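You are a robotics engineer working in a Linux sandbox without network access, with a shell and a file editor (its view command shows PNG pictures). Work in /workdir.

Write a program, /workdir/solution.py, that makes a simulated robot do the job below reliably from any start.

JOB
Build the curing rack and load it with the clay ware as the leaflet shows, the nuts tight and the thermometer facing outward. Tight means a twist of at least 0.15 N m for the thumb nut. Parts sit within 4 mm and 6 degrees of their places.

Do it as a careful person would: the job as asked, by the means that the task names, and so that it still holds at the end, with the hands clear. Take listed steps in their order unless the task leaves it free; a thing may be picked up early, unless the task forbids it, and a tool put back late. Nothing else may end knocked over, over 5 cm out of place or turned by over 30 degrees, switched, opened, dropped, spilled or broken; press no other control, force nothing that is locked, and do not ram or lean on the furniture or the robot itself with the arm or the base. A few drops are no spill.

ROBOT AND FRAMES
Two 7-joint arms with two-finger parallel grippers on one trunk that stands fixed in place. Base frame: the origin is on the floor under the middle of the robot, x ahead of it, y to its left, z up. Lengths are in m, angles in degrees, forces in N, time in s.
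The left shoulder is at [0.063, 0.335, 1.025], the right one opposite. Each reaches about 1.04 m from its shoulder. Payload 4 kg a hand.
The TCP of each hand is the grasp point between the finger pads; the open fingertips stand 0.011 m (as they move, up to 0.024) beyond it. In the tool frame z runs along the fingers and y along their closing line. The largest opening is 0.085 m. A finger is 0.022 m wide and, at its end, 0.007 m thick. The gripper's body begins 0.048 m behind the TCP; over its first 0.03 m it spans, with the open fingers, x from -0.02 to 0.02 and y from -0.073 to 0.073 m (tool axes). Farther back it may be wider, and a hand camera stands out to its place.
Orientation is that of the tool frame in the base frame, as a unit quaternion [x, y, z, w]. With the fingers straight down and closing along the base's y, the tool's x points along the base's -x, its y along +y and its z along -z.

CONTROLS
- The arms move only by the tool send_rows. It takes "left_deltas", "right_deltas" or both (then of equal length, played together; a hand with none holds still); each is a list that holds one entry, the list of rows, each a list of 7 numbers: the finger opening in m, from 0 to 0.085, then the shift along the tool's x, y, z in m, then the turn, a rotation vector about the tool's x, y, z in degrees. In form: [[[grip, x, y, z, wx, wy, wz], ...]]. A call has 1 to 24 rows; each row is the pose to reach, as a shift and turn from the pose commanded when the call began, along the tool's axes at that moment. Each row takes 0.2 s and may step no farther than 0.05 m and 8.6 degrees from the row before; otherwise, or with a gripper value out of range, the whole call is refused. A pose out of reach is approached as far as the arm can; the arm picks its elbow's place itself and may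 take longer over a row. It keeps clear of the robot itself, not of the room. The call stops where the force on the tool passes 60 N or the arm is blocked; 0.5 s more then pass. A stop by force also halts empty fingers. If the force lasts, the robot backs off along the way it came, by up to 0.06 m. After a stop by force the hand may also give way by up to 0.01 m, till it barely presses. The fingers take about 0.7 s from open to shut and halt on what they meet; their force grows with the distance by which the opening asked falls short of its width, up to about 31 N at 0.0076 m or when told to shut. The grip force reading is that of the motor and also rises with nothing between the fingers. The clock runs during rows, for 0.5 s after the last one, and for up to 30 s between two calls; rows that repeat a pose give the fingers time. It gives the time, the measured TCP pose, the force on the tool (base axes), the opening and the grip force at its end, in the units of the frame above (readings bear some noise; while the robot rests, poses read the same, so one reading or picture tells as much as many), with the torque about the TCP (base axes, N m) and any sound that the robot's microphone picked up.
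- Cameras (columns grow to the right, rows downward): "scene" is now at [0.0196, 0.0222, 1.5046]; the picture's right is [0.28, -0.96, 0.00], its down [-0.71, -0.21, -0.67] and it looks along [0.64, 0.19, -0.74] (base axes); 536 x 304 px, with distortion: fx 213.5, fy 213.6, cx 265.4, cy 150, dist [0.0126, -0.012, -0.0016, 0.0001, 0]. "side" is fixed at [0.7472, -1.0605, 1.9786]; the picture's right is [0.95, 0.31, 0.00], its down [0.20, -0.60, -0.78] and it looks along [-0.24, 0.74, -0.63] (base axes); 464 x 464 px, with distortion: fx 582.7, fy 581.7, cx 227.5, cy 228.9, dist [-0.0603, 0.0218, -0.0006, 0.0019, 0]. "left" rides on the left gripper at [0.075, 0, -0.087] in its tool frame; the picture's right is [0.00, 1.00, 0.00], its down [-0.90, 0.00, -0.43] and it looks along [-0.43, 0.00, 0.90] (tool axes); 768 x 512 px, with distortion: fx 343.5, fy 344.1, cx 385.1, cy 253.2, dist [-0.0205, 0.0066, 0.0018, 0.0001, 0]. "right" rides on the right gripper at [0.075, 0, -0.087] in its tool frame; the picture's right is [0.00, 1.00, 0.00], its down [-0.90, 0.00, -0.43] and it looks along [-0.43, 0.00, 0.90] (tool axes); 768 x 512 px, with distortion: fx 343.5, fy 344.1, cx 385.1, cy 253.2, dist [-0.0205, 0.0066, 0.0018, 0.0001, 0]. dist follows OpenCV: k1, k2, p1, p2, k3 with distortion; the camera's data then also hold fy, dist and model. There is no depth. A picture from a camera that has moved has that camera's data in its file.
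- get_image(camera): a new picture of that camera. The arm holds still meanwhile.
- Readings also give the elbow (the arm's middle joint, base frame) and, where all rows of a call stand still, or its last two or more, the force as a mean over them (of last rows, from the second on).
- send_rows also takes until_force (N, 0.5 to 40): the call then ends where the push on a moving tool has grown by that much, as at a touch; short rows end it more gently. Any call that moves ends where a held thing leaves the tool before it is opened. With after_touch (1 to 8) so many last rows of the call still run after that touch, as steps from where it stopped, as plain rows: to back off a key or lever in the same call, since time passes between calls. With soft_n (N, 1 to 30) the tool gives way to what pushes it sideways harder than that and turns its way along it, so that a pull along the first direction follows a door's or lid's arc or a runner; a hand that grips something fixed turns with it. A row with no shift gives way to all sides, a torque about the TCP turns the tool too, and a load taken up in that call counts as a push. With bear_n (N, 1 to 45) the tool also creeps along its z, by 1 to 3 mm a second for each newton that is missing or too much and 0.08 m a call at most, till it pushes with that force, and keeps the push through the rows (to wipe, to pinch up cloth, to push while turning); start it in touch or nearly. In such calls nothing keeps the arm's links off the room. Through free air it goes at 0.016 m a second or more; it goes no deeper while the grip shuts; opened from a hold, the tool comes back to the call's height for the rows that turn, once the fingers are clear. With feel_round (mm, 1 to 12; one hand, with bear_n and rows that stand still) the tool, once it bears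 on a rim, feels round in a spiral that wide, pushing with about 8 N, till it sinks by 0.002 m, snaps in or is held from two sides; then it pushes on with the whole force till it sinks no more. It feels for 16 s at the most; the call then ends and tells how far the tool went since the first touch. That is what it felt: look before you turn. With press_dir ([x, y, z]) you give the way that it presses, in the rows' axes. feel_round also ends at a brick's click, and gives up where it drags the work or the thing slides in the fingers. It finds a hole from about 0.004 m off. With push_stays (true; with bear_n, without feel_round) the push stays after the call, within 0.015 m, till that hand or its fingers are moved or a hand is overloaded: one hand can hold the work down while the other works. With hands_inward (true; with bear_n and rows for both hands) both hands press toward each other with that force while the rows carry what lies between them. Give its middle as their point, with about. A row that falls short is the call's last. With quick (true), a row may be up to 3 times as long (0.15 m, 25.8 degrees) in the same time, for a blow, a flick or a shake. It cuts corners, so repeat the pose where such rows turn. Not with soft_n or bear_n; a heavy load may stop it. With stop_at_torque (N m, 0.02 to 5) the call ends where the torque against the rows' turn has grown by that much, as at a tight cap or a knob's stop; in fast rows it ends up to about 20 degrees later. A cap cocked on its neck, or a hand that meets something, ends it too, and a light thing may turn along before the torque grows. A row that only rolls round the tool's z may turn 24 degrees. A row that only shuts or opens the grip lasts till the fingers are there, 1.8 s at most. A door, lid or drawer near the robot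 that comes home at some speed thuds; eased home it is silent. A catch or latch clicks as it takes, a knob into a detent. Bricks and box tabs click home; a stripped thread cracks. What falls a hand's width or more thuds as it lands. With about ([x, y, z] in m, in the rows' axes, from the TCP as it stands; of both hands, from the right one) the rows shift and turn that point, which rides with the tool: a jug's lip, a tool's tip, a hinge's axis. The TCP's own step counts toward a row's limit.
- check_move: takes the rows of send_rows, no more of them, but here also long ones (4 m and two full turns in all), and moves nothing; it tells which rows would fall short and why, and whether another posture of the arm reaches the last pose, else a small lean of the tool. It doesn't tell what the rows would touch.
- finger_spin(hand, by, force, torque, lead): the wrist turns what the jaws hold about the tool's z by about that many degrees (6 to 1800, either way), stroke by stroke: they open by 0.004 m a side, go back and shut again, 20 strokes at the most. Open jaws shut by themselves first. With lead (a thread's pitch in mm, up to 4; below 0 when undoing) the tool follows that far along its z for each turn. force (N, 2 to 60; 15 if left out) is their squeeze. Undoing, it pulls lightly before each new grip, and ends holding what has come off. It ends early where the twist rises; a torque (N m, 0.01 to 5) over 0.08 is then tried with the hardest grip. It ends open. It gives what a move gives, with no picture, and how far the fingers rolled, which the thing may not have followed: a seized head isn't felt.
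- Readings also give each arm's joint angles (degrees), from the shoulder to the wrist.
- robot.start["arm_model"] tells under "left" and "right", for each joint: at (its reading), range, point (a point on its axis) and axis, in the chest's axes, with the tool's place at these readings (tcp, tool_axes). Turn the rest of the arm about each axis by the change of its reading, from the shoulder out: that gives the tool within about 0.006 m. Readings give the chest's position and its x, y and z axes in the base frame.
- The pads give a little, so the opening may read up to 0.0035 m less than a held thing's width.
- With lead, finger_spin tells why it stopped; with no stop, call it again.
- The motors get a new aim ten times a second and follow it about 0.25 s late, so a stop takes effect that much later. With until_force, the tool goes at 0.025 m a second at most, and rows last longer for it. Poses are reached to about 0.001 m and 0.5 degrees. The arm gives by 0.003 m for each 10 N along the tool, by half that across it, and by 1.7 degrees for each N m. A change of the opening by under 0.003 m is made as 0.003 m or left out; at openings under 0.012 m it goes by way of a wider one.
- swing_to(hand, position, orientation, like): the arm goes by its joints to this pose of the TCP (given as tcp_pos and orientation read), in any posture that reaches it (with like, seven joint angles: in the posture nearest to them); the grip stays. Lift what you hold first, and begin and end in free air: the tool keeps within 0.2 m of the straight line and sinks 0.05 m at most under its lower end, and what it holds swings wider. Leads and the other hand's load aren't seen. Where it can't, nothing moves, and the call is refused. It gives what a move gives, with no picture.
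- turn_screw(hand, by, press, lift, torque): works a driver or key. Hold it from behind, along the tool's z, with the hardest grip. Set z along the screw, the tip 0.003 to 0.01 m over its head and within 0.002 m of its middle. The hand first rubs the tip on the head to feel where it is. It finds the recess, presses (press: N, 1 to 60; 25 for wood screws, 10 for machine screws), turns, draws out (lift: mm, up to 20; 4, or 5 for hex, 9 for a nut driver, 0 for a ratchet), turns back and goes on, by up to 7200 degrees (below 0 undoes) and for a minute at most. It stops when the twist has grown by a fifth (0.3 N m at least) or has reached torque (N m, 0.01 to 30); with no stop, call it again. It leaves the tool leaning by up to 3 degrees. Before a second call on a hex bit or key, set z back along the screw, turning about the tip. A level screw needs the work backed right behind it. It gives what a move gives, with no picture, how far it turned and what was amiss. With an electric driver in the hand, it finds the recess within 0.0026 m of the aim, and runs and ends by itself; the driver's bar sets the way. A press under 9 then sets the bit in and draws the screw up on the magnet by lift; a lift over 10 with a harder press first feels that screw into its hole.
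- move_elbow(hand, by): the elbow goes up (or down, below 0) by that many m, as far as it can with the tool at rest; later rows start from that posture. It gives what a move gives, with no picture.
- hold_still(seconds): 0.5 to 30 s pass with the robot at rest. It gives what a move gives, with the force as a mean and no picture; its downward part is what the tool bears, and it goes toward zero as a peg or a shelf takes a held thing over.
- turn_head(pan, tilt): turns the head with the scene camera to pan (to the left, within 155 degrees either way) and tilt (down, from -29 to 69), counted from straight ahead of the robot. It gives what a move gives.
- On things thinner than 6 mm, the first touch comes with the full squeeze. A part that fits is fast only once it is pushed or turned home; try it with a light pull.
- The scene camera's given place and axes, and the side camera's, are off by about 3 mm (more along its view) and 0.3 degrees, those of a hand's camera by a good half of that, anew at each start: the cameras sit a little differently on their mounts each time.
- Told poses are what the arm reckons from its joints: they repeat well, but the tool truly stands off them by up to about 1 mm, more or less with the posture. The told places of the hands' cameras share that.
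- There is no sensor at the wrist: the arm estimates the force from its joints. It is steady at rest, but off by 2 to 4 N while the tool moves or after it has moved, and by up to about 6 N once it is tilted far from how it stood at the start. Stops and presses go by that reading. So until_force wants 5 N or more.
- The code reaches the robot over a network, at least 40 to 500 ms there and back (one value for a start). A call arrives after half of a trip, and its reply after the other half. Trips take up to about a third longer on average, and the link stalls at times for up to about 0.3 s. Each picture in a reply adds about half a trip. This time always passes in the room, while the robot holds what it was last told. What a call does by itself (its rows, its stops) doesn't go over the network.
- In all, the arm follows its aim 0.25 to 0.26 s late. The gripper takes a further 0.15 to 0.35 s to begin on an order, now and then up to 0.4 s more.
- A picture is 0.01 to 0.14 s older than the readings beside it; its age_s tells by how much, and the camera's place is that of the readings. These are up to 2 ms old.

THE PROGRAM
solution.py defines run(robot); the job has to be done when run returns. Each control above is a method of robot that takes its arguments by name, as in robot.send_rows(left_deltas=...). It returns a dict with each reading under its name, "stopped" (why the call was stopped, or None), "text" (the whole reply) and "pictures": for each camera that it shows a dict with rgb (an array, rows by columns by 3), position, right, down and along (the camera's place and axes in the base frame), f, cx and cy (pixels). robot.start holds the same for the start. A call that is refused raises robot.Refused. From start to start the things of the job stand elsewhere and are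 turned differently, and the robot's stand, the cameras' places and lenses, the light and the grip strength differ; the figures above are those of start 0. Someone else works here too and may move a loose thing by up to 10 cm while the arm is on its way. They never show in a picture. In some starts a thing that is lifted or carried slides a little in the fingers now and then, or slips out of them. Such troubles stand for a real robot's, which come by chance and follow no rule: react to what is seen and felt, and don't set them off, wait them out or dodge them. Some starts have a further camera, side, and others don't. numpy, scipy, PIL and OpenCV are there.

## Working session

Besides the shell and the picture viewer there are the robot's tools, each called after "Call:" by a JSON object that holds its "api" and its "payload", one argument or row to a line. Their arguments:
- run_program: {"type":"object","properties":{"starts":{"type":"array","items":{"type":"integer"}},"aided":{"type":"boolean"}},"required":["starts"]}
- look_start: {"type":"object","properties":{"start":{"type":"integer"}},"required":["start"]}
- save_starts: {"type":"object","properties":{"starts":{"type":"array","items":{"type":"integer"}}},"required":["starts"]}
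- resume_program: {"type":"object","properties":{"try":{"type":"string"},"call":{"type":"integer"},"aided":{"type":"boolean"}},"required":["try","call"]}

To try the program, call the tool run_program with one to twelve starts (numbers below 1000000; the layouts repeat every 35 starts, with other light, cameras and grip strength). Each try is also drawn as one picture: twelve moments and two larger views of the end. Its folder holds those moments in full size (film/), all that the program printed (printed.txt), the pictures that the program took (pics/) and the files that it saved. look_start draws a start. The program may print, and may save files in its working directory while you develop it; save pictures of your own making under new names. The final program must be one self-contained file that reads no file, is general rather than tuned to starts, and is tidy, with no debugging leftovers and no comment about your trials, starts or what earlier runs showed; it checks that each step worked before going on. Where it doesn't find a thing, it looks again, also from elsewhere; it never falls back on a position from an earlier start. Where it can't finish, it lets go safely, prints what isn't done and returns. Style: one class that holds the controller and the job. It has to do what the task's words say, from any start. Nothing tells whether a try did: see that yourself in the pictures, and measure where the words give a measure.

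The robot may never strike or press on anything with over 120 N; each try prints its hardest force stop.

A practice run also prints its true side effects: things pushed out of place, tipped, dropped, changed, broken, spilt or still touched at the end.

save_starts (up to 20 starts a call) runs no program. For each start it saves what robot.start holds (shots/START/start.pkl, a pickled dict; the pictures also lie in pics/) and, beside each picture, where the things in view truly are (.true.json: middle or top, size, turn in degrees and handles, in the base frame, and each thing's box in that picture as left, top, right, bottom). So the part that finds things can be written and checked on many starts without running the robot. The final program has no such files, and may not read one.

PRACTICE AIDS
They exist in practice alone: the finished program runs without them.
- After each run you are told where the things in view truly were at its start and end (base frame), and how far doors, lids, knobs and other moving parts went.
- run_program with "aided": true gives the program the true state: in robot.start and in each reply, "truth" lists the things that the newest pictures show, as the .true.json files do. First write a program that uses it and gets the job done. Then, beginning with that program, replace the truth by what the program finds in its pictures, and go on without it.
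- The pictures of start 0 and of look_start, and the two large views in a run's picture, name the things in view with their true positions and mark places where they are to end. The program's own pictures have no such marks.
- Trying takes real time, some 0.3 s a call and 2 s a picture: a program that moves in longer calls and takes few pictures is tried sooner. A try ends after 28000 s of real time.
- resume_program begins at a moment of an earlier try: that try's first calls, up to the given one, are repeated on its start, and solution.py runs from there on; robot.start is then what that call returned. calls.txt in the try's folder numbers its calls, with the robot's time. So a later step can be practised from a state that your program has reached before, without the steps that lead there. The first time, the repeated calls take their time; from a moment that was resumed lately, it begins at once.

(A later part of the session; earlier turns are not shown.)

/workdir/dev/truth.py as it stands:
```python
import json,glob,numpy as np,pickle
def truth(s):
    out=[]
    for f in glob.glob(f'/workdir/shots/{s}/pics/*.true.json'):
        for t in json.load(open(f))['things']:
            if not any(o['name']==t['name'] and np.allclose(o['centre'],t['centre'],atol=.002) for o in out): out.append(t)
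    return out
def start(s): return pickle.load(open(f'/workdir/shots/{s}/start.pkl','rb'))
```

```bash
cd /workdir/dev; python3 -c "
from truth import *
import cv2
for k in range(3):
    ims=[]
    for s in range(k*12,k*12+12):
        im=start(s)['pictures']['scene']['rgb'].copy(); im=cv2.resize(im,(536,304)); cv2.putText(im,str(s),(5,20),0,.7,(255,0,0),2); ims.append(im)
    M=np.vstack([np.hstack(ims[i*3:i*3+3]) for i in range(4)])
    cv2.imwrite(f'scenes{k}.png',M[...,::-1])
for s in range(37):
    print(s,{c:(p['rgb'].shape,p['f']) for c,p in start(s)['pictures'].items()})
"
```

```text
0 {'scene': ((304, 536, 3), 213.5), 'right': ((512, 768, 3), 343.5), 'left': ((512, 768, 3), 343.5), 'side': ((464, 464, 3), 582.7)}
1 {'scene': ((304, 536, 3), 223.6), 'right': ((512, 768, 3), 343.5), 'left': ((512, 768, 3), 343.5), 'side': ((464, 464, 3), 326.5)}
2 {'scene': ((304, 536, 3), 215.5), 'right': ((512, 768, 3), 343.5), 'left': ((512, 768, 3), 343.5), 'side': ((464, 464, 3), 395.6)}
3 {'scene': ((304, 536, 3), 259.1), 'right': ((512, 768, 3), 343.5), 'left': ((512, 768, 3), 343.5), 'side': ((464, 464, 3), 390.6)}
4 {'scene': ((304, 536, 3), 235.9), 'right': ((512, 768, 3), 343.5), 'left': ((512, 768, 3), 343.5), 'side': ((464, 464, 3), 488.1)}
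5 {'scene': ((304, 536, 3), 212.6), 'right': ((512, 768, 3), 343.5), 'left': ((512, 768, 3), 343.5), 'side': ((464, 464, 3), 582.7)}
6 {'scene': ((304, 536, 3), 254.8), 'right': ((512, 768, 3), 343.5), 'left': ((512, 768, 3), 343.5), 'side': ((464, 464, 3), 375.7)}
7 {'scene': ((304, 536, 3), 222.2), 'right': ((512, 768, 3), 343.5), 'left': ((512, 768, 3), 343.5), 'side': ((464, 464, 3), 378.2)}
8 {'scene': ((304, 536, 3), 243.8), 'right': ((512, 768, 3), 343.5), 'left': ((512, 768, 3), 343.5), 'side': ((464, 464, 3), 354.6)}
9 {'scene': ((304, 536, 3), 218.5), 'right': ((512, 768, 3), 343.5), 'left': ((512, 768, 3), 343.5), 'side': ((464, 464, 3), 337.6)}
10 {'scene': ((304, 536, 3), 203.2), 'right': ((512, 768, 3), 343.5), 'left': ((512, 768, 3), 343.5), 'side': ((464, 464, 3), 339.1)}
11 {'scene': ((304, 536, 3), 220.1), 'right': ((512, 768, 3), 343.5), 'left': ((512, 768, 3), 343.5), 'side': ((464, 464, 3), 375.9)}
12 {'scene': ((304, 536, 3), 235.2), 'right': ((512, 768, 3), 343.5), 'left': ((512, 768, 3), 343.5), 'side': ((464, 464, 3), 388.9)}
13 {'scene': ((304, 536, 3), 200.8), 'right': ((512, 768, 3), 343.5), 'left': ((512, 768, 3), 343.5), 'side': ((464, 464, 3), 382.7)}
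14 {'scene': ((304, 536, 3), 216.4), 'right': ((512, 768, 3), 343.5), 'left': ((512, 768, 3), 343.5), 'side': ((464, 464, 3), 362.4)}
15 {'scene': ((304, 536, 3), 204.2), 'right': ((512, 768, 3), 343.5), 'left': ((512, 768, 3), 343.5), 'side': ((464, 464, 3), 360.4)}
16 {'scene': ((304, 536, 3), 208.4), 'right': ((512, 768, 3), 343.5), 'left': ((512, 768, 3), 343.5), 'side': ((464, 464, 3), 434.2)}
17 {'scene': ((304, 536, 3), 211.0), 'right': ((512, 768, 3), 343.5), 'left': ((512, 768, 3), 343.5), 'side': ((464, 464, 3), 378.4)}
18 {'scene': ((304, 536, 3), 227.0), 'right': ((512, 768, 3), 343.5), 'left': ((512, 768, 3), 343.5), 'side': ((464, 464, 3), 493.0)}
19 {'scene': ((304, 536, 3), 258.3), 'right': ((512, 768, 3), 343.5), 'left': ((512, 768, 3), 343.5), 'side': ((464, 464, 3), 582.7)}
20 {'scene': ((304, 536, 3), 211.7), 'right': ((512, 768, 3), 343.5), 'left': ((512, 768, 3), 343.5), 'side': ((464, 464, 3), 582.7)}
21 {'scene': ((304, 536, 3), 241.2), 'right': ((512, 768, 3), 343.5), 'left': ((512, 768, 3), 343.5), 'side': ((464, 464, 3), 582.7)}
22 {'scene': ((304, 536, 3), 202.8), 'right': ((512, 768, 3), 343.5), 'left': ((512, 768, 3), 343.5), 'side': ((464, 464, 3), 433.9)}
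23 {'scene': ((304, 536, 3), 257.9), 'right': ((512, 768, 3), 343.5), 'left': ((512, 768, 3), 343.5), 'side': ((464, 464, 3), 412.7)}
24 {'scene': ((304, 536, 3), 213.4), 'right': ((512, 768, 3), 343.5), 'left': ((512, 768, 3), 343.5), 'side': ((464, 464, 3), 503.9)}
25 {'scene': ((304, 536, 3), 234.2), 'right': ((512, 768, 3), 343.5), 'left': ((512, 768, 3), 343.5), 'side': ((464, 464, 3), 523.0)}
26 {'scene': ((304, 536, 3), 208.4), 'right': ((512, 768, 3), 343.5), 'left': ((512, 768, 3), 343.5), 'side': ((464, 464, 3), 402.9)}
27 {'scene': ((304, 536, 3), 227.8), 'right': ((512, 768, 3), 343.5), 'left': ((512, 768, 3), 343.5), 'side': ((464, 464, 3), 375.8)}
28 {'scene': ((304, 536, 3), 198.4), 'right': ((512, 768, 3), 343.5), 'left': ((512, 768, 3), 343.5), 'side': ((464, 464, 3), 521.7)}
29 {'scene': ((304, 536, 3), 220.5), 'right': ((512, 768, 3), 343.5), 'left': ((512, 768, 3), 343.5), 'side': ((464, 464, 3), 364.7)}
30 {'scene': ((304, 536, 3), 248.2), 'right': ((512, 768, 3), 343.5), 'left': ((512, 768, 3), 343.5), 'side': ((464, 464, 3), 544.5)}
31 {'scene': ((304, 536, 3), 255.6), 'right': ((512, 768, 3), 343.5), 'left': ((512, 768, 3), 343.5), 'side': ((464, 464, 3), 565.0)}
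32 {'scene': ((304, 536, 3), 219.3), 'right': ((512, 768, 3), 343.5), 'left': ((512, 768, 3), 343.5), 'side': ((464, 464, 3), 293.4)}
33 {'scene': ((304, 536, 3), 229.0), 'right': ((512, 768, 3), 343.5), 'left': ((512, 768, 3), 343.5), 'side': ((464, 464, 3), 348.9)}
34 {'scene': ((304, 536, 3), 236.3), 'right': ((512, 768, 3), 343.5), 'left': ((512, 768, 3), 343.5), 'side': ((464, 464, 3), 369.5)}
35 {'scene': ((304, 536, 3), 220.7), 'right': ((512, 768, 3), 343.5), 'left': ((512, 768, 3), 343.5), 'side': ((464, 464, 3), 408.2)}
36 {'scene': ((304, 536, 3), 208.4), 'right': ((512, 768, 3), 343.5), 'left': ((512, 768, 3), 343.5), 'side': ((464, 464, 3), 401.2)}
```

```bash
cd /workdir/dev; sed -n '121,400p' all.txt | cut -c1-160 | sed 's/\[0\.[0-9]*, 0\.[0-9]*, 0\.[0-9]*\] z//' | grep -v "thumb\|thermo"
```

```text
== 15 ['scene', 'right', 'left', 'side'] [0.3746, 0.0318, 1.241] [0.2884, -0.2419, 1.2428] [-3.4, 46.0] [0.0001, -0.0, 1.0249]
   blue oven pan  [0.915, 0.943] (0.526,0.008,-78)
   clay beaker  [0.925, 0.977] (0.477,-0.367,138) (0.601,-0.414,-89) (0.705,-0.413,-89)
   little clay pot  [0.907, 0.995] (0.499,-0.255,40) (0.600,-0.320,-89) (0.704,-0.319,-89)
   square post  [0.925, 1.033] (0.495,0.413,-90) (0.565,0.413,-90) (0.635,0.413,-90) (0.705,0.413,-90)
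   upper deck  [0.925, 0.957] (0.610,0.288,0)
== 16 ['scene', 'right', 'left', 'side'] [0.3625, 0.0976, 1.1787] [0.3025, -0.5822, 1.1764] [8.7, 46.9] [0.0001, 0.0001, 1.0249]
   blue oven pan  [0.915, 0.943] (0.508,0.156,107)
   clay beaker  [0.925, 0.977] (0.475,-0.257,-90) (0.579,-0.257,-90) (0.683,-0.256,-90)
   little clay pot  [0.925, 0.986] (0.474,-0.163,-90) (0.578,-0.163,-90) (0.682,-0.162,-90)
   square post  [0.925, 1.033] (0.489,0.568,-89) (0.559,0.568,-89) (0.629,0.569,-89) (0.699,0.570,-89)
   upper deck  [0.925, 0.957] (0.605,0.444,1)
== 17 ['scene', 'right', 'left', 'side'] [0.4114, 0.2052, 1.13] [0.3548, -0.1245, 1.2101] [13.0, 44.8] [0.0001, 0.0, 1.0246]
   blue oven pan  [0.915, 0.943] (0.495,0.165,-89)
   clay beaker  [0.925, 0.977] (0.493,-0.264,-88) (0.462,-0.066,-171) (0.668,-0.251,-84)
   little clay pot  [0.925, 0.986] (0.491,-0.170,-88) (0.595,-0.167,-88) (0.699,-0.164,-88)
   square post  [0.925, 1.033] (0.493,0.578,-91) (0.563,0.576,-91) (0.633,0.575,-91) (0.703,0.574,-91)
   upper deck  [0.925, 0.957] (0.606,0.451,-1)
== 18 ['scene', 'right', 'left', 'side'] [0.4569, 0.0488, 1.1505] [0.3677, -0.2761, 1.1706] [0.4, 49.6] [0.0, -0.0001, 1.0248]
   blue oven pan  [0.915, 0.943] (0.475,-0.042,11)
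   clay beaker  [0.925, 0.977] (0.483,-0.360,-93) (0.572,-0.366,167) (0.691,-0.369,-93)
   little clay pot  [0.925, 0.986] (0.465,-0.223,6) (0.591,-0.270,-93) (0.695,-0.275,-93)
   square post  [0.925, 1.033] (0.486,0.467,-87) (0.556,0.471,-87) (0.626,0.474,-87) (0.696,0.477,-87)
   upper deck  [0.925, 0.957] (0.606,0.348,3)
== 19 ['scene', 'right', 'left', 'side'] [0.3701, 0.0677, 1.13] [0.2645, -0.6138, 1.2081] [-0.7, 37.4] [0.0001, 0.0001, 1.0248]
   blue oven pan  [0.915, 0.943] (0.564,0.058,104)
   clay beaker  [0.925, 0.977] (0.514,-0.354,-171) (0.630,-0.348,-34) (0.739,-0.361,-93)
   little clay pot  [0.925, 0.986] (0.519,-0.219,69) (0.641,-0.262,-93) (0.787,-0.279,-4)
   square post  [0.925, 1.033] (0.510,0.478,-92) (0.580,0.476,-92) (0.650,0.474,-92) (0.720,0.472,-92)
   upper deck  [0.925, 0.957] (0.622,0.350,-2)
== 20 ['scene', 'right', 'left', 'side'] [0.4575, 0.0479, 1.2065] [0.3937, -0.375, 1.1512] [-0.9, 45.7] [-0.0, -0.0, 1.0248]
   blue oven pan  [0.915, 0.943] (0.549,0.005,-61)
   clay beaker  [0.925, 0.977] (0.534,-0.405,-90) (0.638,-0.406,-90) (0.742,-0.407,-90)
   little clay pot  [0.925, 0.986] (0.535,-0.311,-90) (0.639,-0.312,-90) (0.743,-0.313,-90)
   square post  [0.925, 1.033] (0.545,0.432,-92) (0.615,0.429,-92) (0.685,0.427,-92) (0.755,0.425,-92)
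   upper deck  [0.925, 0.957] (0.656,0.303,-2)
== 21 ['scene', 'right', 'left', 'side'] [0.427, 0.1709, 1.1301] [0.4277, -0.1685, 1.1301] [13.6, 46.0] [-0.0, 0.0001, 1.0248]
   blue oven pan  [0.915, 0.943] (0.510,0.175,-83)
   clay beaker  [0.925, 0.977] (0.465,-0.215,-88) (0.594,-0.207,-118) (0.673,-0.206,-88)
   little clay pot  [0.925, 0.986] (0.470,-0.085,-179) (0.565,-0.116,-88) (0.696,-0.111,-15)
   square post  [0.925, 1.033] (0.470,0.628,-92) (0.539,0.625,-92) (0.609,0.623,-92) (0.679,0.620,-92)
   upper deck  [0.925, 0.957] (0.580,0.499,-2)
== 22 ['scene', 'right', 'left', 'side'] [0.3657, 0.0899, 1.1703] [0.2505, -0.6231, 1.1301] [-2.9, 46.7] [0.0001, -0.0001, 1.0246]
   blue oven pan  [0.915, 0.943] (0.524,0.086,171)
   clay beaker  [0.925, 0.977] (0.533,-0.422,-88) (0.637,-0.418,-88) (0.753,-0.403,86)
   little clay pot  [0.925, 0.986] (0.527,-0.306,26) (0.634,-0.324,-88) (0.629,-0.120,146)
   square post  [0.925, 1.033] (0.525,0.422,-90) (0.595,0.422,-90) (0.665,0.422,-90) (0.735,0.422,-90)
   upper deck  [0.925, 0.957] (0.640,0.297,0)
== 23 ['scene', 'right', 'left', 'side'] [0.3619, 0.1039, 1.2092] [0.2722, -0.6083, 1.2092] [7.2, 44.9] [-0.0, 0.0002, 1.0246]
   blue oven pan  [0.915, 0.943] (0.469,0.048,-43)
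   clay beaker  [0.925, 0.977] (0.514,-0.315,-51) (0.612,-0.314,123) (0.700,-0.307,-88)
   little clay pot  [0.925, 0.986] (0.489,-0.218,-88) (0.593,-0.215,-88) (0.697,-0.213,-88)
   square post  [0.925, 1.033] (0.465,0.525,-92) (0.535,0.523,-92) (0.605,0.521,-92) (0.675,0.519,-92)
   upper deck  [0.925, 0.957] (0.576,0.397,-2)
== 24 ['scene', 'right', 'left', 'side'] [0.3609, 0.1062, 1.1697] [0.3864, -0.2503, 1.1612] [7.0, 46.4] [0.0001, 0.0001, 1.0247]
   blue oven pan  [0.915, 0.943] (0.472,0.029,-89)
   clay beaker  [0.915, 0.967] (0.611,-0.052,1) (0.604,-0.294,-90) (0.708,-0.294,-90)
   little clay pot  [0.925, 0.986] (0.500,-0.267,132) (0.604,-0.200,-90) (0.708,-0.200,-90)
   square post  [0.925, 1.033] (0.495,0.513,-90) (0.565,0.513,-90) (0.635,0.513,-90) (0.705,0.513,-90)
   upper deck  [0.925, 0.957] (0.610,0.388,0)
== 25 ['scene', 'right', 'left', 'side'] [0.4583, 0.0409, 1.2137] [0.371, -0.2713, 1.1999] [0.8, 50.3] [-0.0, -0.0001, 1.025]
   blue oven pan  [0.915, 0.943] (0.465,-0.049,44)
   clay beaker  [0.925, 0.977] (0.498,-0.402,-90) (0.587,-0.393,105) (0.706,-0.404,-90)
   little clay pot  [0.925, 0.986] (0.464,-0.302,-83) (0.602,-0.309,-90) (0.702,-0.302,8)
   square post  [0.925, 1.033] (0.480,0.427,-92) (0.550,0.425,-92) (0.620,0.422,-92) (0.690,0.420,-92)
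   upper deck  [0.925, 0.957] (0.590,0.298,-2)
== 26 ['scene', 'right', 'left', 'side'] [0.4405, 0.1326, 1.1291] [0.3889, -0.2456, 1.165] [8.0, 45.1] [0.0002, 0.0, 1.0247]
   blue oven pan  [0.915, 0.943] (0.502,0.068,-84)
   clay beaker  [0.925, 0.977] (0.473,-0.294,36) (0.613,-0.307,161) (0.696,-0.318,-91)
   little clay pot  [0.925, 0.986] (0.475,-0.201,-9) (0.595,-0.221,-91) (0.699,-0.224,-91)
   square post  [0.925, 1.033] (0.495,0.513,-90) (0.565,0.513,-90) (0.635,0.513,-90) (0.705,0.513,-90)
   upper deck  [0.925, 0.957] (0.610,0.388,0)
== 27 ['scene', 'right', 'left', 'side'] [0.3715, 0.0573, 1.161] [0.4078, -0.2128, 1.1517] [6.5, 49.1] [-0.0001, -0.0, 1.0248]
   blue oven pan  [0.915, 0.943] (0.490,-0.006,178)
   clay beaker  [0.925, 0.977] (0.515,-0.303,0) (0.599,-0.292,-90) (0.703,-0.292,-90)
   little clay pot  [0.925, 0.986] (0.495,-0.177,-31) (0.599,-0.185,-89) (0.703,-0.198,-90)
   square post  [0.925, 1.033] (0.492,0.530,-90) (0.562,0.530,-90) (0.632,0.529,-90) (0.702,0.528,-90)
   upper deck  [0.925, 0.957] (0.455,0.344,90)
== 28 ['scene', 'right', 'left', 'side'] [0.4594, 0.0189, 1.1775] [0.2874, -0.2424, 1.236] [-1.9, 45.9] [0.0, -0.0001, 1.0248]
   blue oven pan  [0.915, 0.943] (0.509,0.007,-93)
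   clay beaker  [0.925, 0.977] (0.479,-0.400,-94) (0.606,-0.407,-91) (0.721,-0.411,-2)
   little clay pot  [0.925, 0.986] (0.472,-0.289,30) (0.589,-0.312,-94) (0.692,-0.319,-94)
   square post  [0.925, 1.033] (0.491,0.421,-87) (0.561,0.425,-87) (0.631,0.428,-87) (0.700,0.431,-87)
   upper deck  [0.925, 0.957] (0.611,0.302,3)
== 29 ['scene', 'right', 'left', 'side'] [0.4392, 0.1377, 1.1295] [0.403, -0.2218, 1.1689] [9.9, 48.3] [0.0, 0.0001, 1.0249]
   blue oven pan  [0.915, 0.943] (0.473,0.110,-178)
   clay beaker  [0.925, 0.977] (0.509,-0.250,-119) (0.599,-0.242,-90) (0.703,-0.242,-90)
   little clay pot  [0.925, 0.986] (0.468,-0.103,-73) (0.610,-0.143,-78) (0.703,-0.148,-90)
   square post  [0.925, 1.033] (0.485,0.574,-88) (0.555,0.576,-88) (0.625,0.578,-88) (0.695,0.580,-88)
   upper deck  [0.925, 0.957] (0.603,0.453,2)
== 30 ['scene', 'right', 'left', 'side'] [0.3713, 0.0617, 1.1289] [0.3501, -0.2982, 1.2289] [-0.3, 45.9] [0.0, 0.0, 1.0247]
   blue oven pan  [0.915, 0.943] (0.543,-0.031,-83)
   clay beaker  [0.925, 0.977] (0.495,-0.392,-90) (0.599,-0.392,-90) (0.691,-0.382,-105)
   little clay pot  [0.925, 0.986] (0.473,-0.303,-63) (0.576,-0.258,-97) (0.703,-0.298,-90)
   square post  [0.925, 1.033] (0.469,0.432,-93) (0.539,0.428,-93) (0.609,0.424,-93) (0.679,0.420,-93)
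   upper deck  [0.925, 0.957] (0.577,0.301,-3)
== 31 ['scene', 'right', 'left', 'side'] [0.3687, 0.0732, 1.19] [0.3768, -0.2635, 1.157] [1.6, 43.6] [-0.0001, -0.0, 1.0249]
   blue oven pan  [0.915, 0.943] (0.590,0.025,-98)
   clay beaker  [0.925, 0.977] (0.542,-0.358,-92) (0.649,-0.342,-90) (0.753,-0.342,-90)
   little clay pot  [0.925, 0.986] (0.537,-0.216,-125) (0.649,-0.248,-90) (0.742,-0.246,-1)
   square post  [0.925, 1.033] (0.545,0.463,-90) (0.615,0.463,-90) (0.685,0.463,-90) (0.755,0.463,-90)
   upper deck  [0.925, 0.957] (0.660,0.338,0)
== 32 ['scene', 'right', 'left', 'side'] [0.3605, 0.1073, 1.1621] [0.3062, -0.5792, 1.1788] [12.9, 45.1] [-0.0001, -0.0001, 1.0248]
   blue oven pan  [0.915, 0.943] (0.521,0.138,-93)
   clay beaker  [0.925, 0.977] (0.477,-0.252,-93) (0.615,-0.256,-90) (0.684,-0.264,-93)
   little clay pot  [0.911, 0.99] (0.469,-0.086,-179) (0.586,-0.164,-93) (0.690,-0.170,-93)
   square post  [0.925, 1.033] (0.475,0.581,-90) (0.545,0.581,-90) (0.615,0.581,-90) (0.685,0.582,-90)
   upper deck  [0.925, 0.957] (0.590,0.456,0)
== 33 ['scene', 'right', 'left', 'side'] [0.4224, 0.1821, 1.1302] [0.3312, -0.1788, 1.2261] [7.3, 49.9] [-0.0, -0.0, 1.0249]
   blue oven pan  [0.915, 0.943] (0.465,0.111,-40)
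   clay beaker  [0.925, 0.977] (0.523,-0.305,180) (0.577,-0.102,3) (0.686,-0.298,-86)
   little clay pot  [0.925, 0.986] (0.463,-0.213,-38) (0.577,-0.211,-86) (0.680,-0.205,-86)
   square post  [0.925, 1.033] (0.472,0.525,-88) (0.542,0.528,-88) (0.612,0.530,-88) (0.682,0.532,-88)
   upper deck  [0.925, 0.957] (0.591,0.404,2)
== 34 ['scene', 'right', 'left', 'side'] [0.4491, 0.0999, 1.1299] [0.3155, -0.2049, 1.2236] [8.9, 47.3] [0.0001, 0.0001, 1.0248]
   blue oven pan  [0.915, 0.943] (0.502,0.076,116)
   clay beaker  [0.925, 0.977] (0.490,-0.301,-93) (0.594,-0.307,-93) (0.688,-0.301,97)
   little clay pot  [0.925, 0.986] (0.496,-0.207,-93) (0.600,-0.213,-93) (0.703,-0.219,-93)
   square post  [0.925, 1.033] (0.483,0.516,-90) (0.553,0.515,-90) (0.623,0.514,-90) (0.693,0.514,-90)
   upper deck  [0.925, 0.957] (0.597,0.390,0)
== 35 ['scene', 'right', 'left', 'side'] [0.3396, 0.162, 1.1789] [0.3413, -0.1582, 1.1883] [16.7, 48.3] [0.0002, 0.0001, 1.0246]
   blue oven pan  [0.915, 0.943] (0.466,0.192,-140)
   clay beaker  [0.925, 0.977] (0.467,-0.220,115) (0.601,-0.223,-91) (0.705,-0.224,-91)
   little clay pot  [0.925, 0.986] (0.484,-0.084,-152) (0.602,-0.129,-91) (0.706,-0.130,-91)
   square post  [0.925, 1.033] (0.464,0.615,-88) (0.534,0.617,-88) (0.604,0.620,-88) (0.674,0.622,-88)
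   upper deck  [0.925, 0.957] (0.584,0.494,2)
== 36 ['scene', 'right', 'left', 'side'] [0.437, 0.1407, 1.1295] [0.3689, -0.2748, 1.1912] [8.7, 47.8] [-0.0, -0.0001, 1.0249]
   blue oven pan  [0.915, 0.943] (0.492,0.050,119)
   clay beaker  [0.925, 0.977] (0.483,-0.321,-89) (0.587,-0.319,-89) (0.691,-0.318,-89)
   little clay pot  [0.925, 0.986] (0.482,-0.227,-89) (0.586,-0.225,-89) (0.690,-0.224,-89)
   square post  [0.925, 1.033] (0.493,0.536,-90) (0.563,0.536,-90) (0.633,0.536,-90) (0.703,0.536,-90)
   upper deck  [0.925, 0.957] (0.608,0.411,0)
== 70 ['scene', 'right', 'left', 'side'] [0.4315, 0.1593, 1.1306] [0.3218, -0.5624, 1.2082] [13.9, 52.0] [0.0001, 0.0002, 1.0247]
   blue oven pan  [0.915, 0.943] (0.466,0.192,-140)
   clay beaker  [0.925, 0.977] (0.467,-0.220,115) (0.601,-0.223,-91) (0.705,-0.224,-91)
   little clay pot  [0.925, 0.986] (0.484,-0.084,-152) (0.602,-0.129,-91) (0.706,-0.130,-91)
   square post  [0.925, 1.033] (0.464,0.615,-88) (0.534,0.617,-88) (0.604,0.620,-88) (0.674,0.622,-88)
   upper deck  [0.925, 0.957] (0.584,0.494,2)
```

View /workdir/dev/scenes0.png

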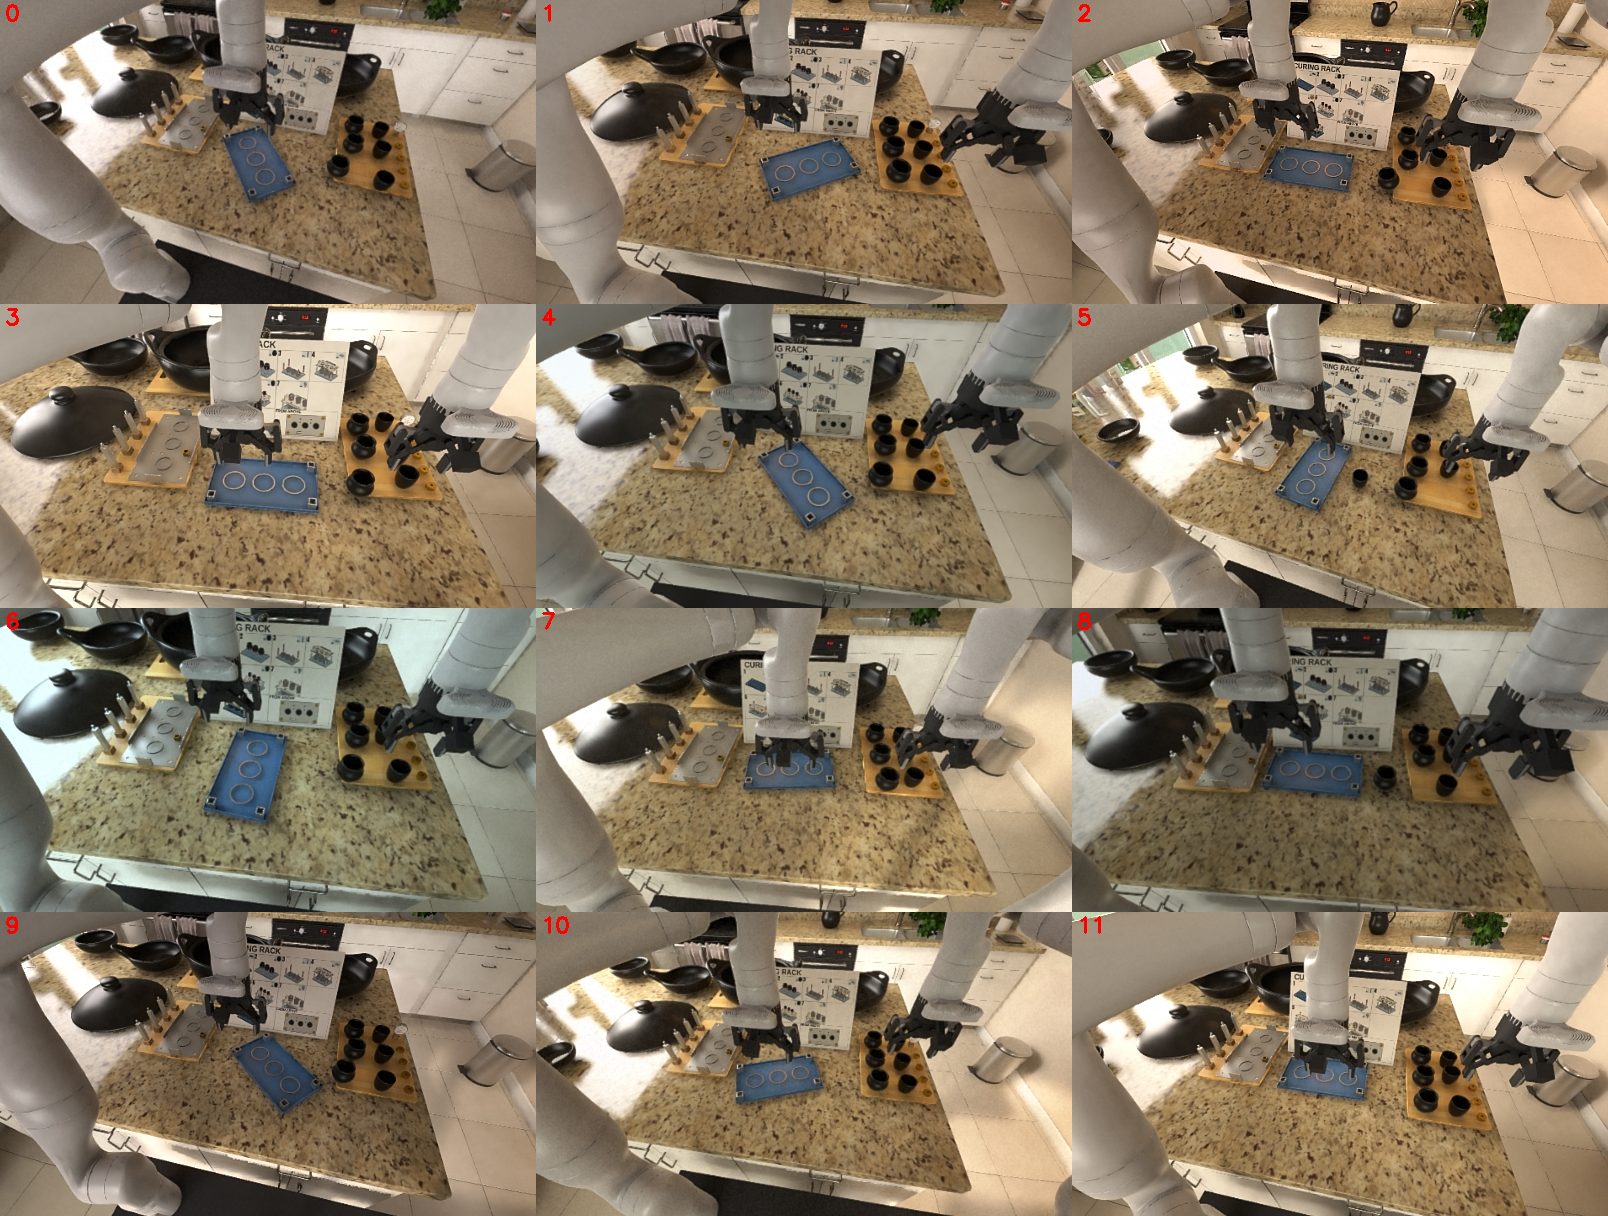

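```bash
cd /workdir; cat > dev/base.py <<'E'
import numpy as np, cv2, json, pickle
from scipy.spatial.transform import Rotation as Rot
def down(yaw=0., pitch=0., roll=0.):
    R0=np.diag([-1.,1.,-1.])
    return Rot.from_euler('z',yaw,degrees=True).as_matrix()@Rot.from_euler('y',-pitch,degrees=True).as_matrix()@Rot.from_euler('x',roll,degrees=True).as_matrix()@R0
class B:
    def __init__(s,robot):
        s.r=robot; s.last=robot.start; s.grip={'left':.085,'right':.085}; s.n=0
    def pose(s,h): return np.array(s.last[h+'_tcp_pos']),Rot.from_quat(s.last[h+'_orientation']).as_matrix()
    def go(s,h,p,R=None,grip=None,step=.045,rstep=8,hold=1,**kw):
        if grip is not None: s.grip[h]=grip
        while True:
            p0,R0=s.pose(h)
            if R is None: R=R0
            d=R0.T@(np.array(p)-p0); w=Rot.from_matrix(R0.T@R).as_rotvec(degrees=True)
            n=int(max(1,np.ceil(np.linalg.norm(d)/step),np.ceil(np.linalg.norm(w)/rstep)))
            m=min(n,24-hold)
            rows=[[s.grip[h],*(d*k/n),*(w*k/n)] for k in range(1,m+1)]
            if m==n: rows+= [rows[-1]]*hold
            s.last=s.r.send_rows(**{h+'_deltas':[[list(map(float,r)) for r in rows]]},**kw)
            if s.last['stopped']: print('STOP',s.last['stopped'])
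            if m==n or s.last['stopped']: return s.last
    def pic(s,c,name):
        r=s.r.get_image(camera=c); p=r['pictures'][c]
        pickle.dump({'pic':p,'r':{k:v for k,v in r.items() if k!='pictures'}},open(name+'.pkl','wb'))
        cv2.imwrite(name+'.png',p['rgb'][...,::-1]); return r
E
cat dev/base.py > solution.py; cat >> solution.py <<'E'
def run(robot):
    b=B(robot)
    r=b.go('left',[0.36,0.16,1.19],down(0,20))
    print(r['text'], r.keys())
    r=b.pic('left','lf0'); print(r['text'],r.keys())
    b.go('left',[0.50,0.16,1.16],down(0,25)); b.pic('left','lf1')
    b.go('left',[0.57,0.22,1.17],down(0,25)); b.pic('left','lf2')
    b.go('left',[0.57,0.08,1.17],down(0,25)); b.pic('left','lf3')
    b.go('left',[0.57,0.08,1.09],down(0,25)); b.pic('left','lf4')
    b.go('left',[0.57,0.22,1.09],down(0,25)); b.pic('left','lf5')
    b.go('left',[0.45,0.3,1.19],down(0,0)); 
    b.go('left',[0.63,0.5,1.19],down(0,-10)); b.pic('left','deck0')
    b.go('left',[0.53,0.5,1.12],down(0,0)); b.pic('left','deck1')
    b.go('left',[0.42,0.55,1.07],down(0,15)); b.pic('left','deck2')
    b.go('left',[0.42,0.45,1.15],down(0,0))
    b.go('left',[0.58,0.42,1.10],down(90,10)); b.pic('left','deck3')
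    b.go('right',[0.4,-0.3,1.2],down(0,0))
    b.go('right',[0.62,-0.2,1.15],down(0,-10)); b.pic('right','ware0')
    b.go('right',[0.5,-0.3,1.05],down(0,0)); b.pic('right','ware1')
    b.go('right',[0.66,-0.3,1.06],down(0,5)); b.pic('right','ware2')
    b.go('right',[0.66,-0.35,1.06],down(70,10)); b.pic('right','ware3')
E
```

```text
(no output)
```

Call:
{"api": "run_program", "payload": {
  "starts": [0],
  "aided": true
}}

```text
start 0: the program ran to its end; ended at 34 s after 31 calls; force stops 0; side effects: none; picture: runs/005_start0/film.png
truly, at the start (base frame, m): blue oven pan middle [0.466, 0.192, 0.929], turned -140.0 degrees; upper deck middle [0.584, 0.494, 0.941], turned 2.0 degrees; square post middle [0.464, 0.615, 0.979], turned -88.0 degrees; square post middle [0.534, 0.617, 0.979], turned -88.0 degrees; square post middle [0.604, 0.62, 0.979], turned -88.0 degrees; square post middle [0.674, 0.622, 0.979], turned -88.0 degrees; little clay pot middle [0.484, -0.084, 0.955], turned -152.0 degrees; clay beaker middle [0.467, -0.22, 0.951], turned 115.0 degrees; little clay pot middle [0.603, -0.128, 0.955], turned -91.0 degrees; clay beaker middle [0.601, -0.222, 0.951], turned -91.0 degrees; little clay pot middle [0.706, -0.13, 0.955], turned -91.0 degrees; clay beaker middle [0.705, -0.224, 0.951], turned -91.0 degrees; oven thermometer middle [0.731, -0.29, 0.958], turned -91.0 degrees; thumb nut middle [0.486, -0.292, 0.932], turned -91.0 degrees; thumb nut middle [0.544, -0.293, 0.932], turned -91.0 degrees; thumb nut middle [0.602, -0.293, 0.932], turned -91.0 degrees
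truly, at the end (base frame, m): blue oven pan middle [0.466, 0.192, 0.929], turned -140.0 degrees; upper deck middle [0.584, 0.494, 0.941], turned 2.0 degrees; square post middle [0.464, 0.615, 0.979], turned -88.0 degrees; square post middle [0.534, 0.617, 0.979], turned -88.0 degrees; square post middle [0.604, 0.62, 0.979], turned -88.0 degrees; square post middle [0.674, 0.622, 0.979], turned -88.0 degrees; little clay pot middle [0.484, -0.084, 0.955], turned -152.0 degrees; clay beaker middle [0.467, -0.22, 0.951], turned 115.0 degrees; little clay pot middle [0.603, -0.128, 0.955], turned -91.0 degrees; clay beaker middle [0.601, -0.222, 0.951], turned -91.0 degrees; little clay pot middle [0.706, -0.13, 0.955], turned -91.0 degrees; clay beaker middle [0.705, -0.224, 0.951], turned -91.0 degrees; oven thermometer middle [0.731, -0.29, 0.958], turned -91.0 degrees; thumb nut middle [0.486, -0.292, 0.932], turned -91.0 degrees; thumb nut middle [0.544, -0.293, 0.932], turned -91.0 degrees; thumb nut middle [0.602, -0.293, 0.932], turned -91.0 degrees
clock: 1.4
left_tcp_pos: [0.3599, 0.1602, 1.1901]
left_orientation: [0.0, 0.985, 0.002, 0.172]
left_ft_force: [-0.6, 0.1, -0.9]
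left_ft_torque: [0.17, -0.43, -0.07]
left_width: 0.0851
left_gripper_force: 0.0
left_joint angles: [34.9, -7.0, -5.0, 89.9, 12.3, 82.1, 139.9]
left_elbow: [0.0199, 0.3639, 1.4419]
right_tcp_pos: [0.3196, -0.5627, 1.1301]
right_orientation: [-0.001, 1.0, 0.0, 0.0]
right_ft_force: [0.1, -0.1, 0.6]
right_ft_torque: [0.02, 0.04, 0.0]
right_width: 0.0851
right_gripper_force: 0.1
right_joint angles: [-31.2, 4.5, 12.1, 86.5, -0.9, 89.2, -136.7]
right_elbow: [0.0861, -0.352, 1.444]
left joints allow a turn about the tool's z of: [30.0, -320.0]
chest position: [0.0001, 0.0002, 1.025]
chest axes: [[1.0, 0.0, 0.0], [0.0, 1.0, 0.0], [0.0, 0.0, 1.0]]
head pan, tilt: [16.4, 48.0] dict_keys(['stopped', 'text', 'clock', 'left_tcp_pos', 'left_orientation', 'left_ft_force', 'left_ft_torque', 'left_width', 'left_gripper_force', 'left_joint angles', 'left_elbow', 'right_tcp_pos', 'right_orientation', 'right_ft_force', 'right_ft_torque', 'right_width', 'right_gripper_force', 'right_joint angles', 'right_elbow', "left joints allow a turn about the tool's z of", 'chest position', 'chest axes', 'head pan, tilt', 'truth', 'pictures'])
taken dict_keys(['stopped', 'text', 'taken', 'truth', 'pictures'])
```

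```bash
cd /workdir/runs/005_start0; ls . film pics; cat calls.txt | head -20; python3 -c "
import cv2,numpy as np
r=lambda n: cv2.imread(n+'.png')[::-1,::-1]
cv2.imwrite('/workdir/dev/a.png',np.vstack([np.hstack([r('lf0'),r('lf1')]),np.hstack([r('lf2'),r('lf3')]),np.hstack([r('lf5'),r('lf4')])]))
cv2.imwrite('/workdir/dev/b.png',np.vstack([np.hstack([r('deck0'),r('deck1')]),np.hstack([r('deck2'),r('deck3')])]))
cv2.imwrite('/workdir/dev/c.png',np.vstack([np.hstack([r('ware0'),r('ware1')]),np.hstack([r('ware2'),r('ware3')])]))
"
```

```text
.:
calls.txt
deck0.pkl
deck0.png
deck1.pkl
deck1.png
deck2.pkl
deck2.png
deck3.pkl
deck3.png
film
film.png
lf0.pkl
lf0.png
lf1.pkl
lf1.png
lf2.pkl
lf2.png
lf3.pkl
lf3.png
lf4.pkl
lf4.png
lf5.pkl
lf5.png
pics
printed.txt
solution.py
ware0.pkl
ware0.png
ware1.pkl
ware1.png
ware2.pkl
ware2.png
ware3.pkl
ware3.png

film:
00_0s.png
01_6s.png
02_6s.png
03_13s.png
04_13s.png
05_20s.png
06_20s.png
07_26s.png
08_26s.png
09_31s.png
10_31s.png
11_34s.png

pics:
000_left.json
000_left.png
000_right.json
000_right.png
000_scene.json
000_scene.png
000_side.json
000_side.png
002_left.json
002_left.png
004_left.json
004_left.png
006_left.json
006_left.png
009_left.json
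009_left.png
011_left.json
011_left.png
013_left.json
013_left.png
017_left.json
017_left.png
019_left.json
019_left.png
021_left.json
021_left.png
025_left.json
025_left.png
029_right.json
029_right.png
031_right.json
031_right.png
034_right.json
034_right.png
036_right.json
036_right.png
1 1.4 s send_rows
2 1.4 s get_image
3 3.0 s send_rows
4 3.1 s get_image
5 4.5 s send_rows
6 4.6 s get_image
7 6.3 s send_rows
8 6.4 s get_image
9 7.6 s send_rows
10 7.7 s get_image
11 9.3 s send_rows
12 9.3 s get_image
13 11.0 s send_rows
14 12.6 s send_rows
15 12.7 s get_image
16 14.1 s send_rows
17 14.1 s get_image
18 15.8 s send_rows
19 15.9 s get_image
20 17.3 s send_rows
```

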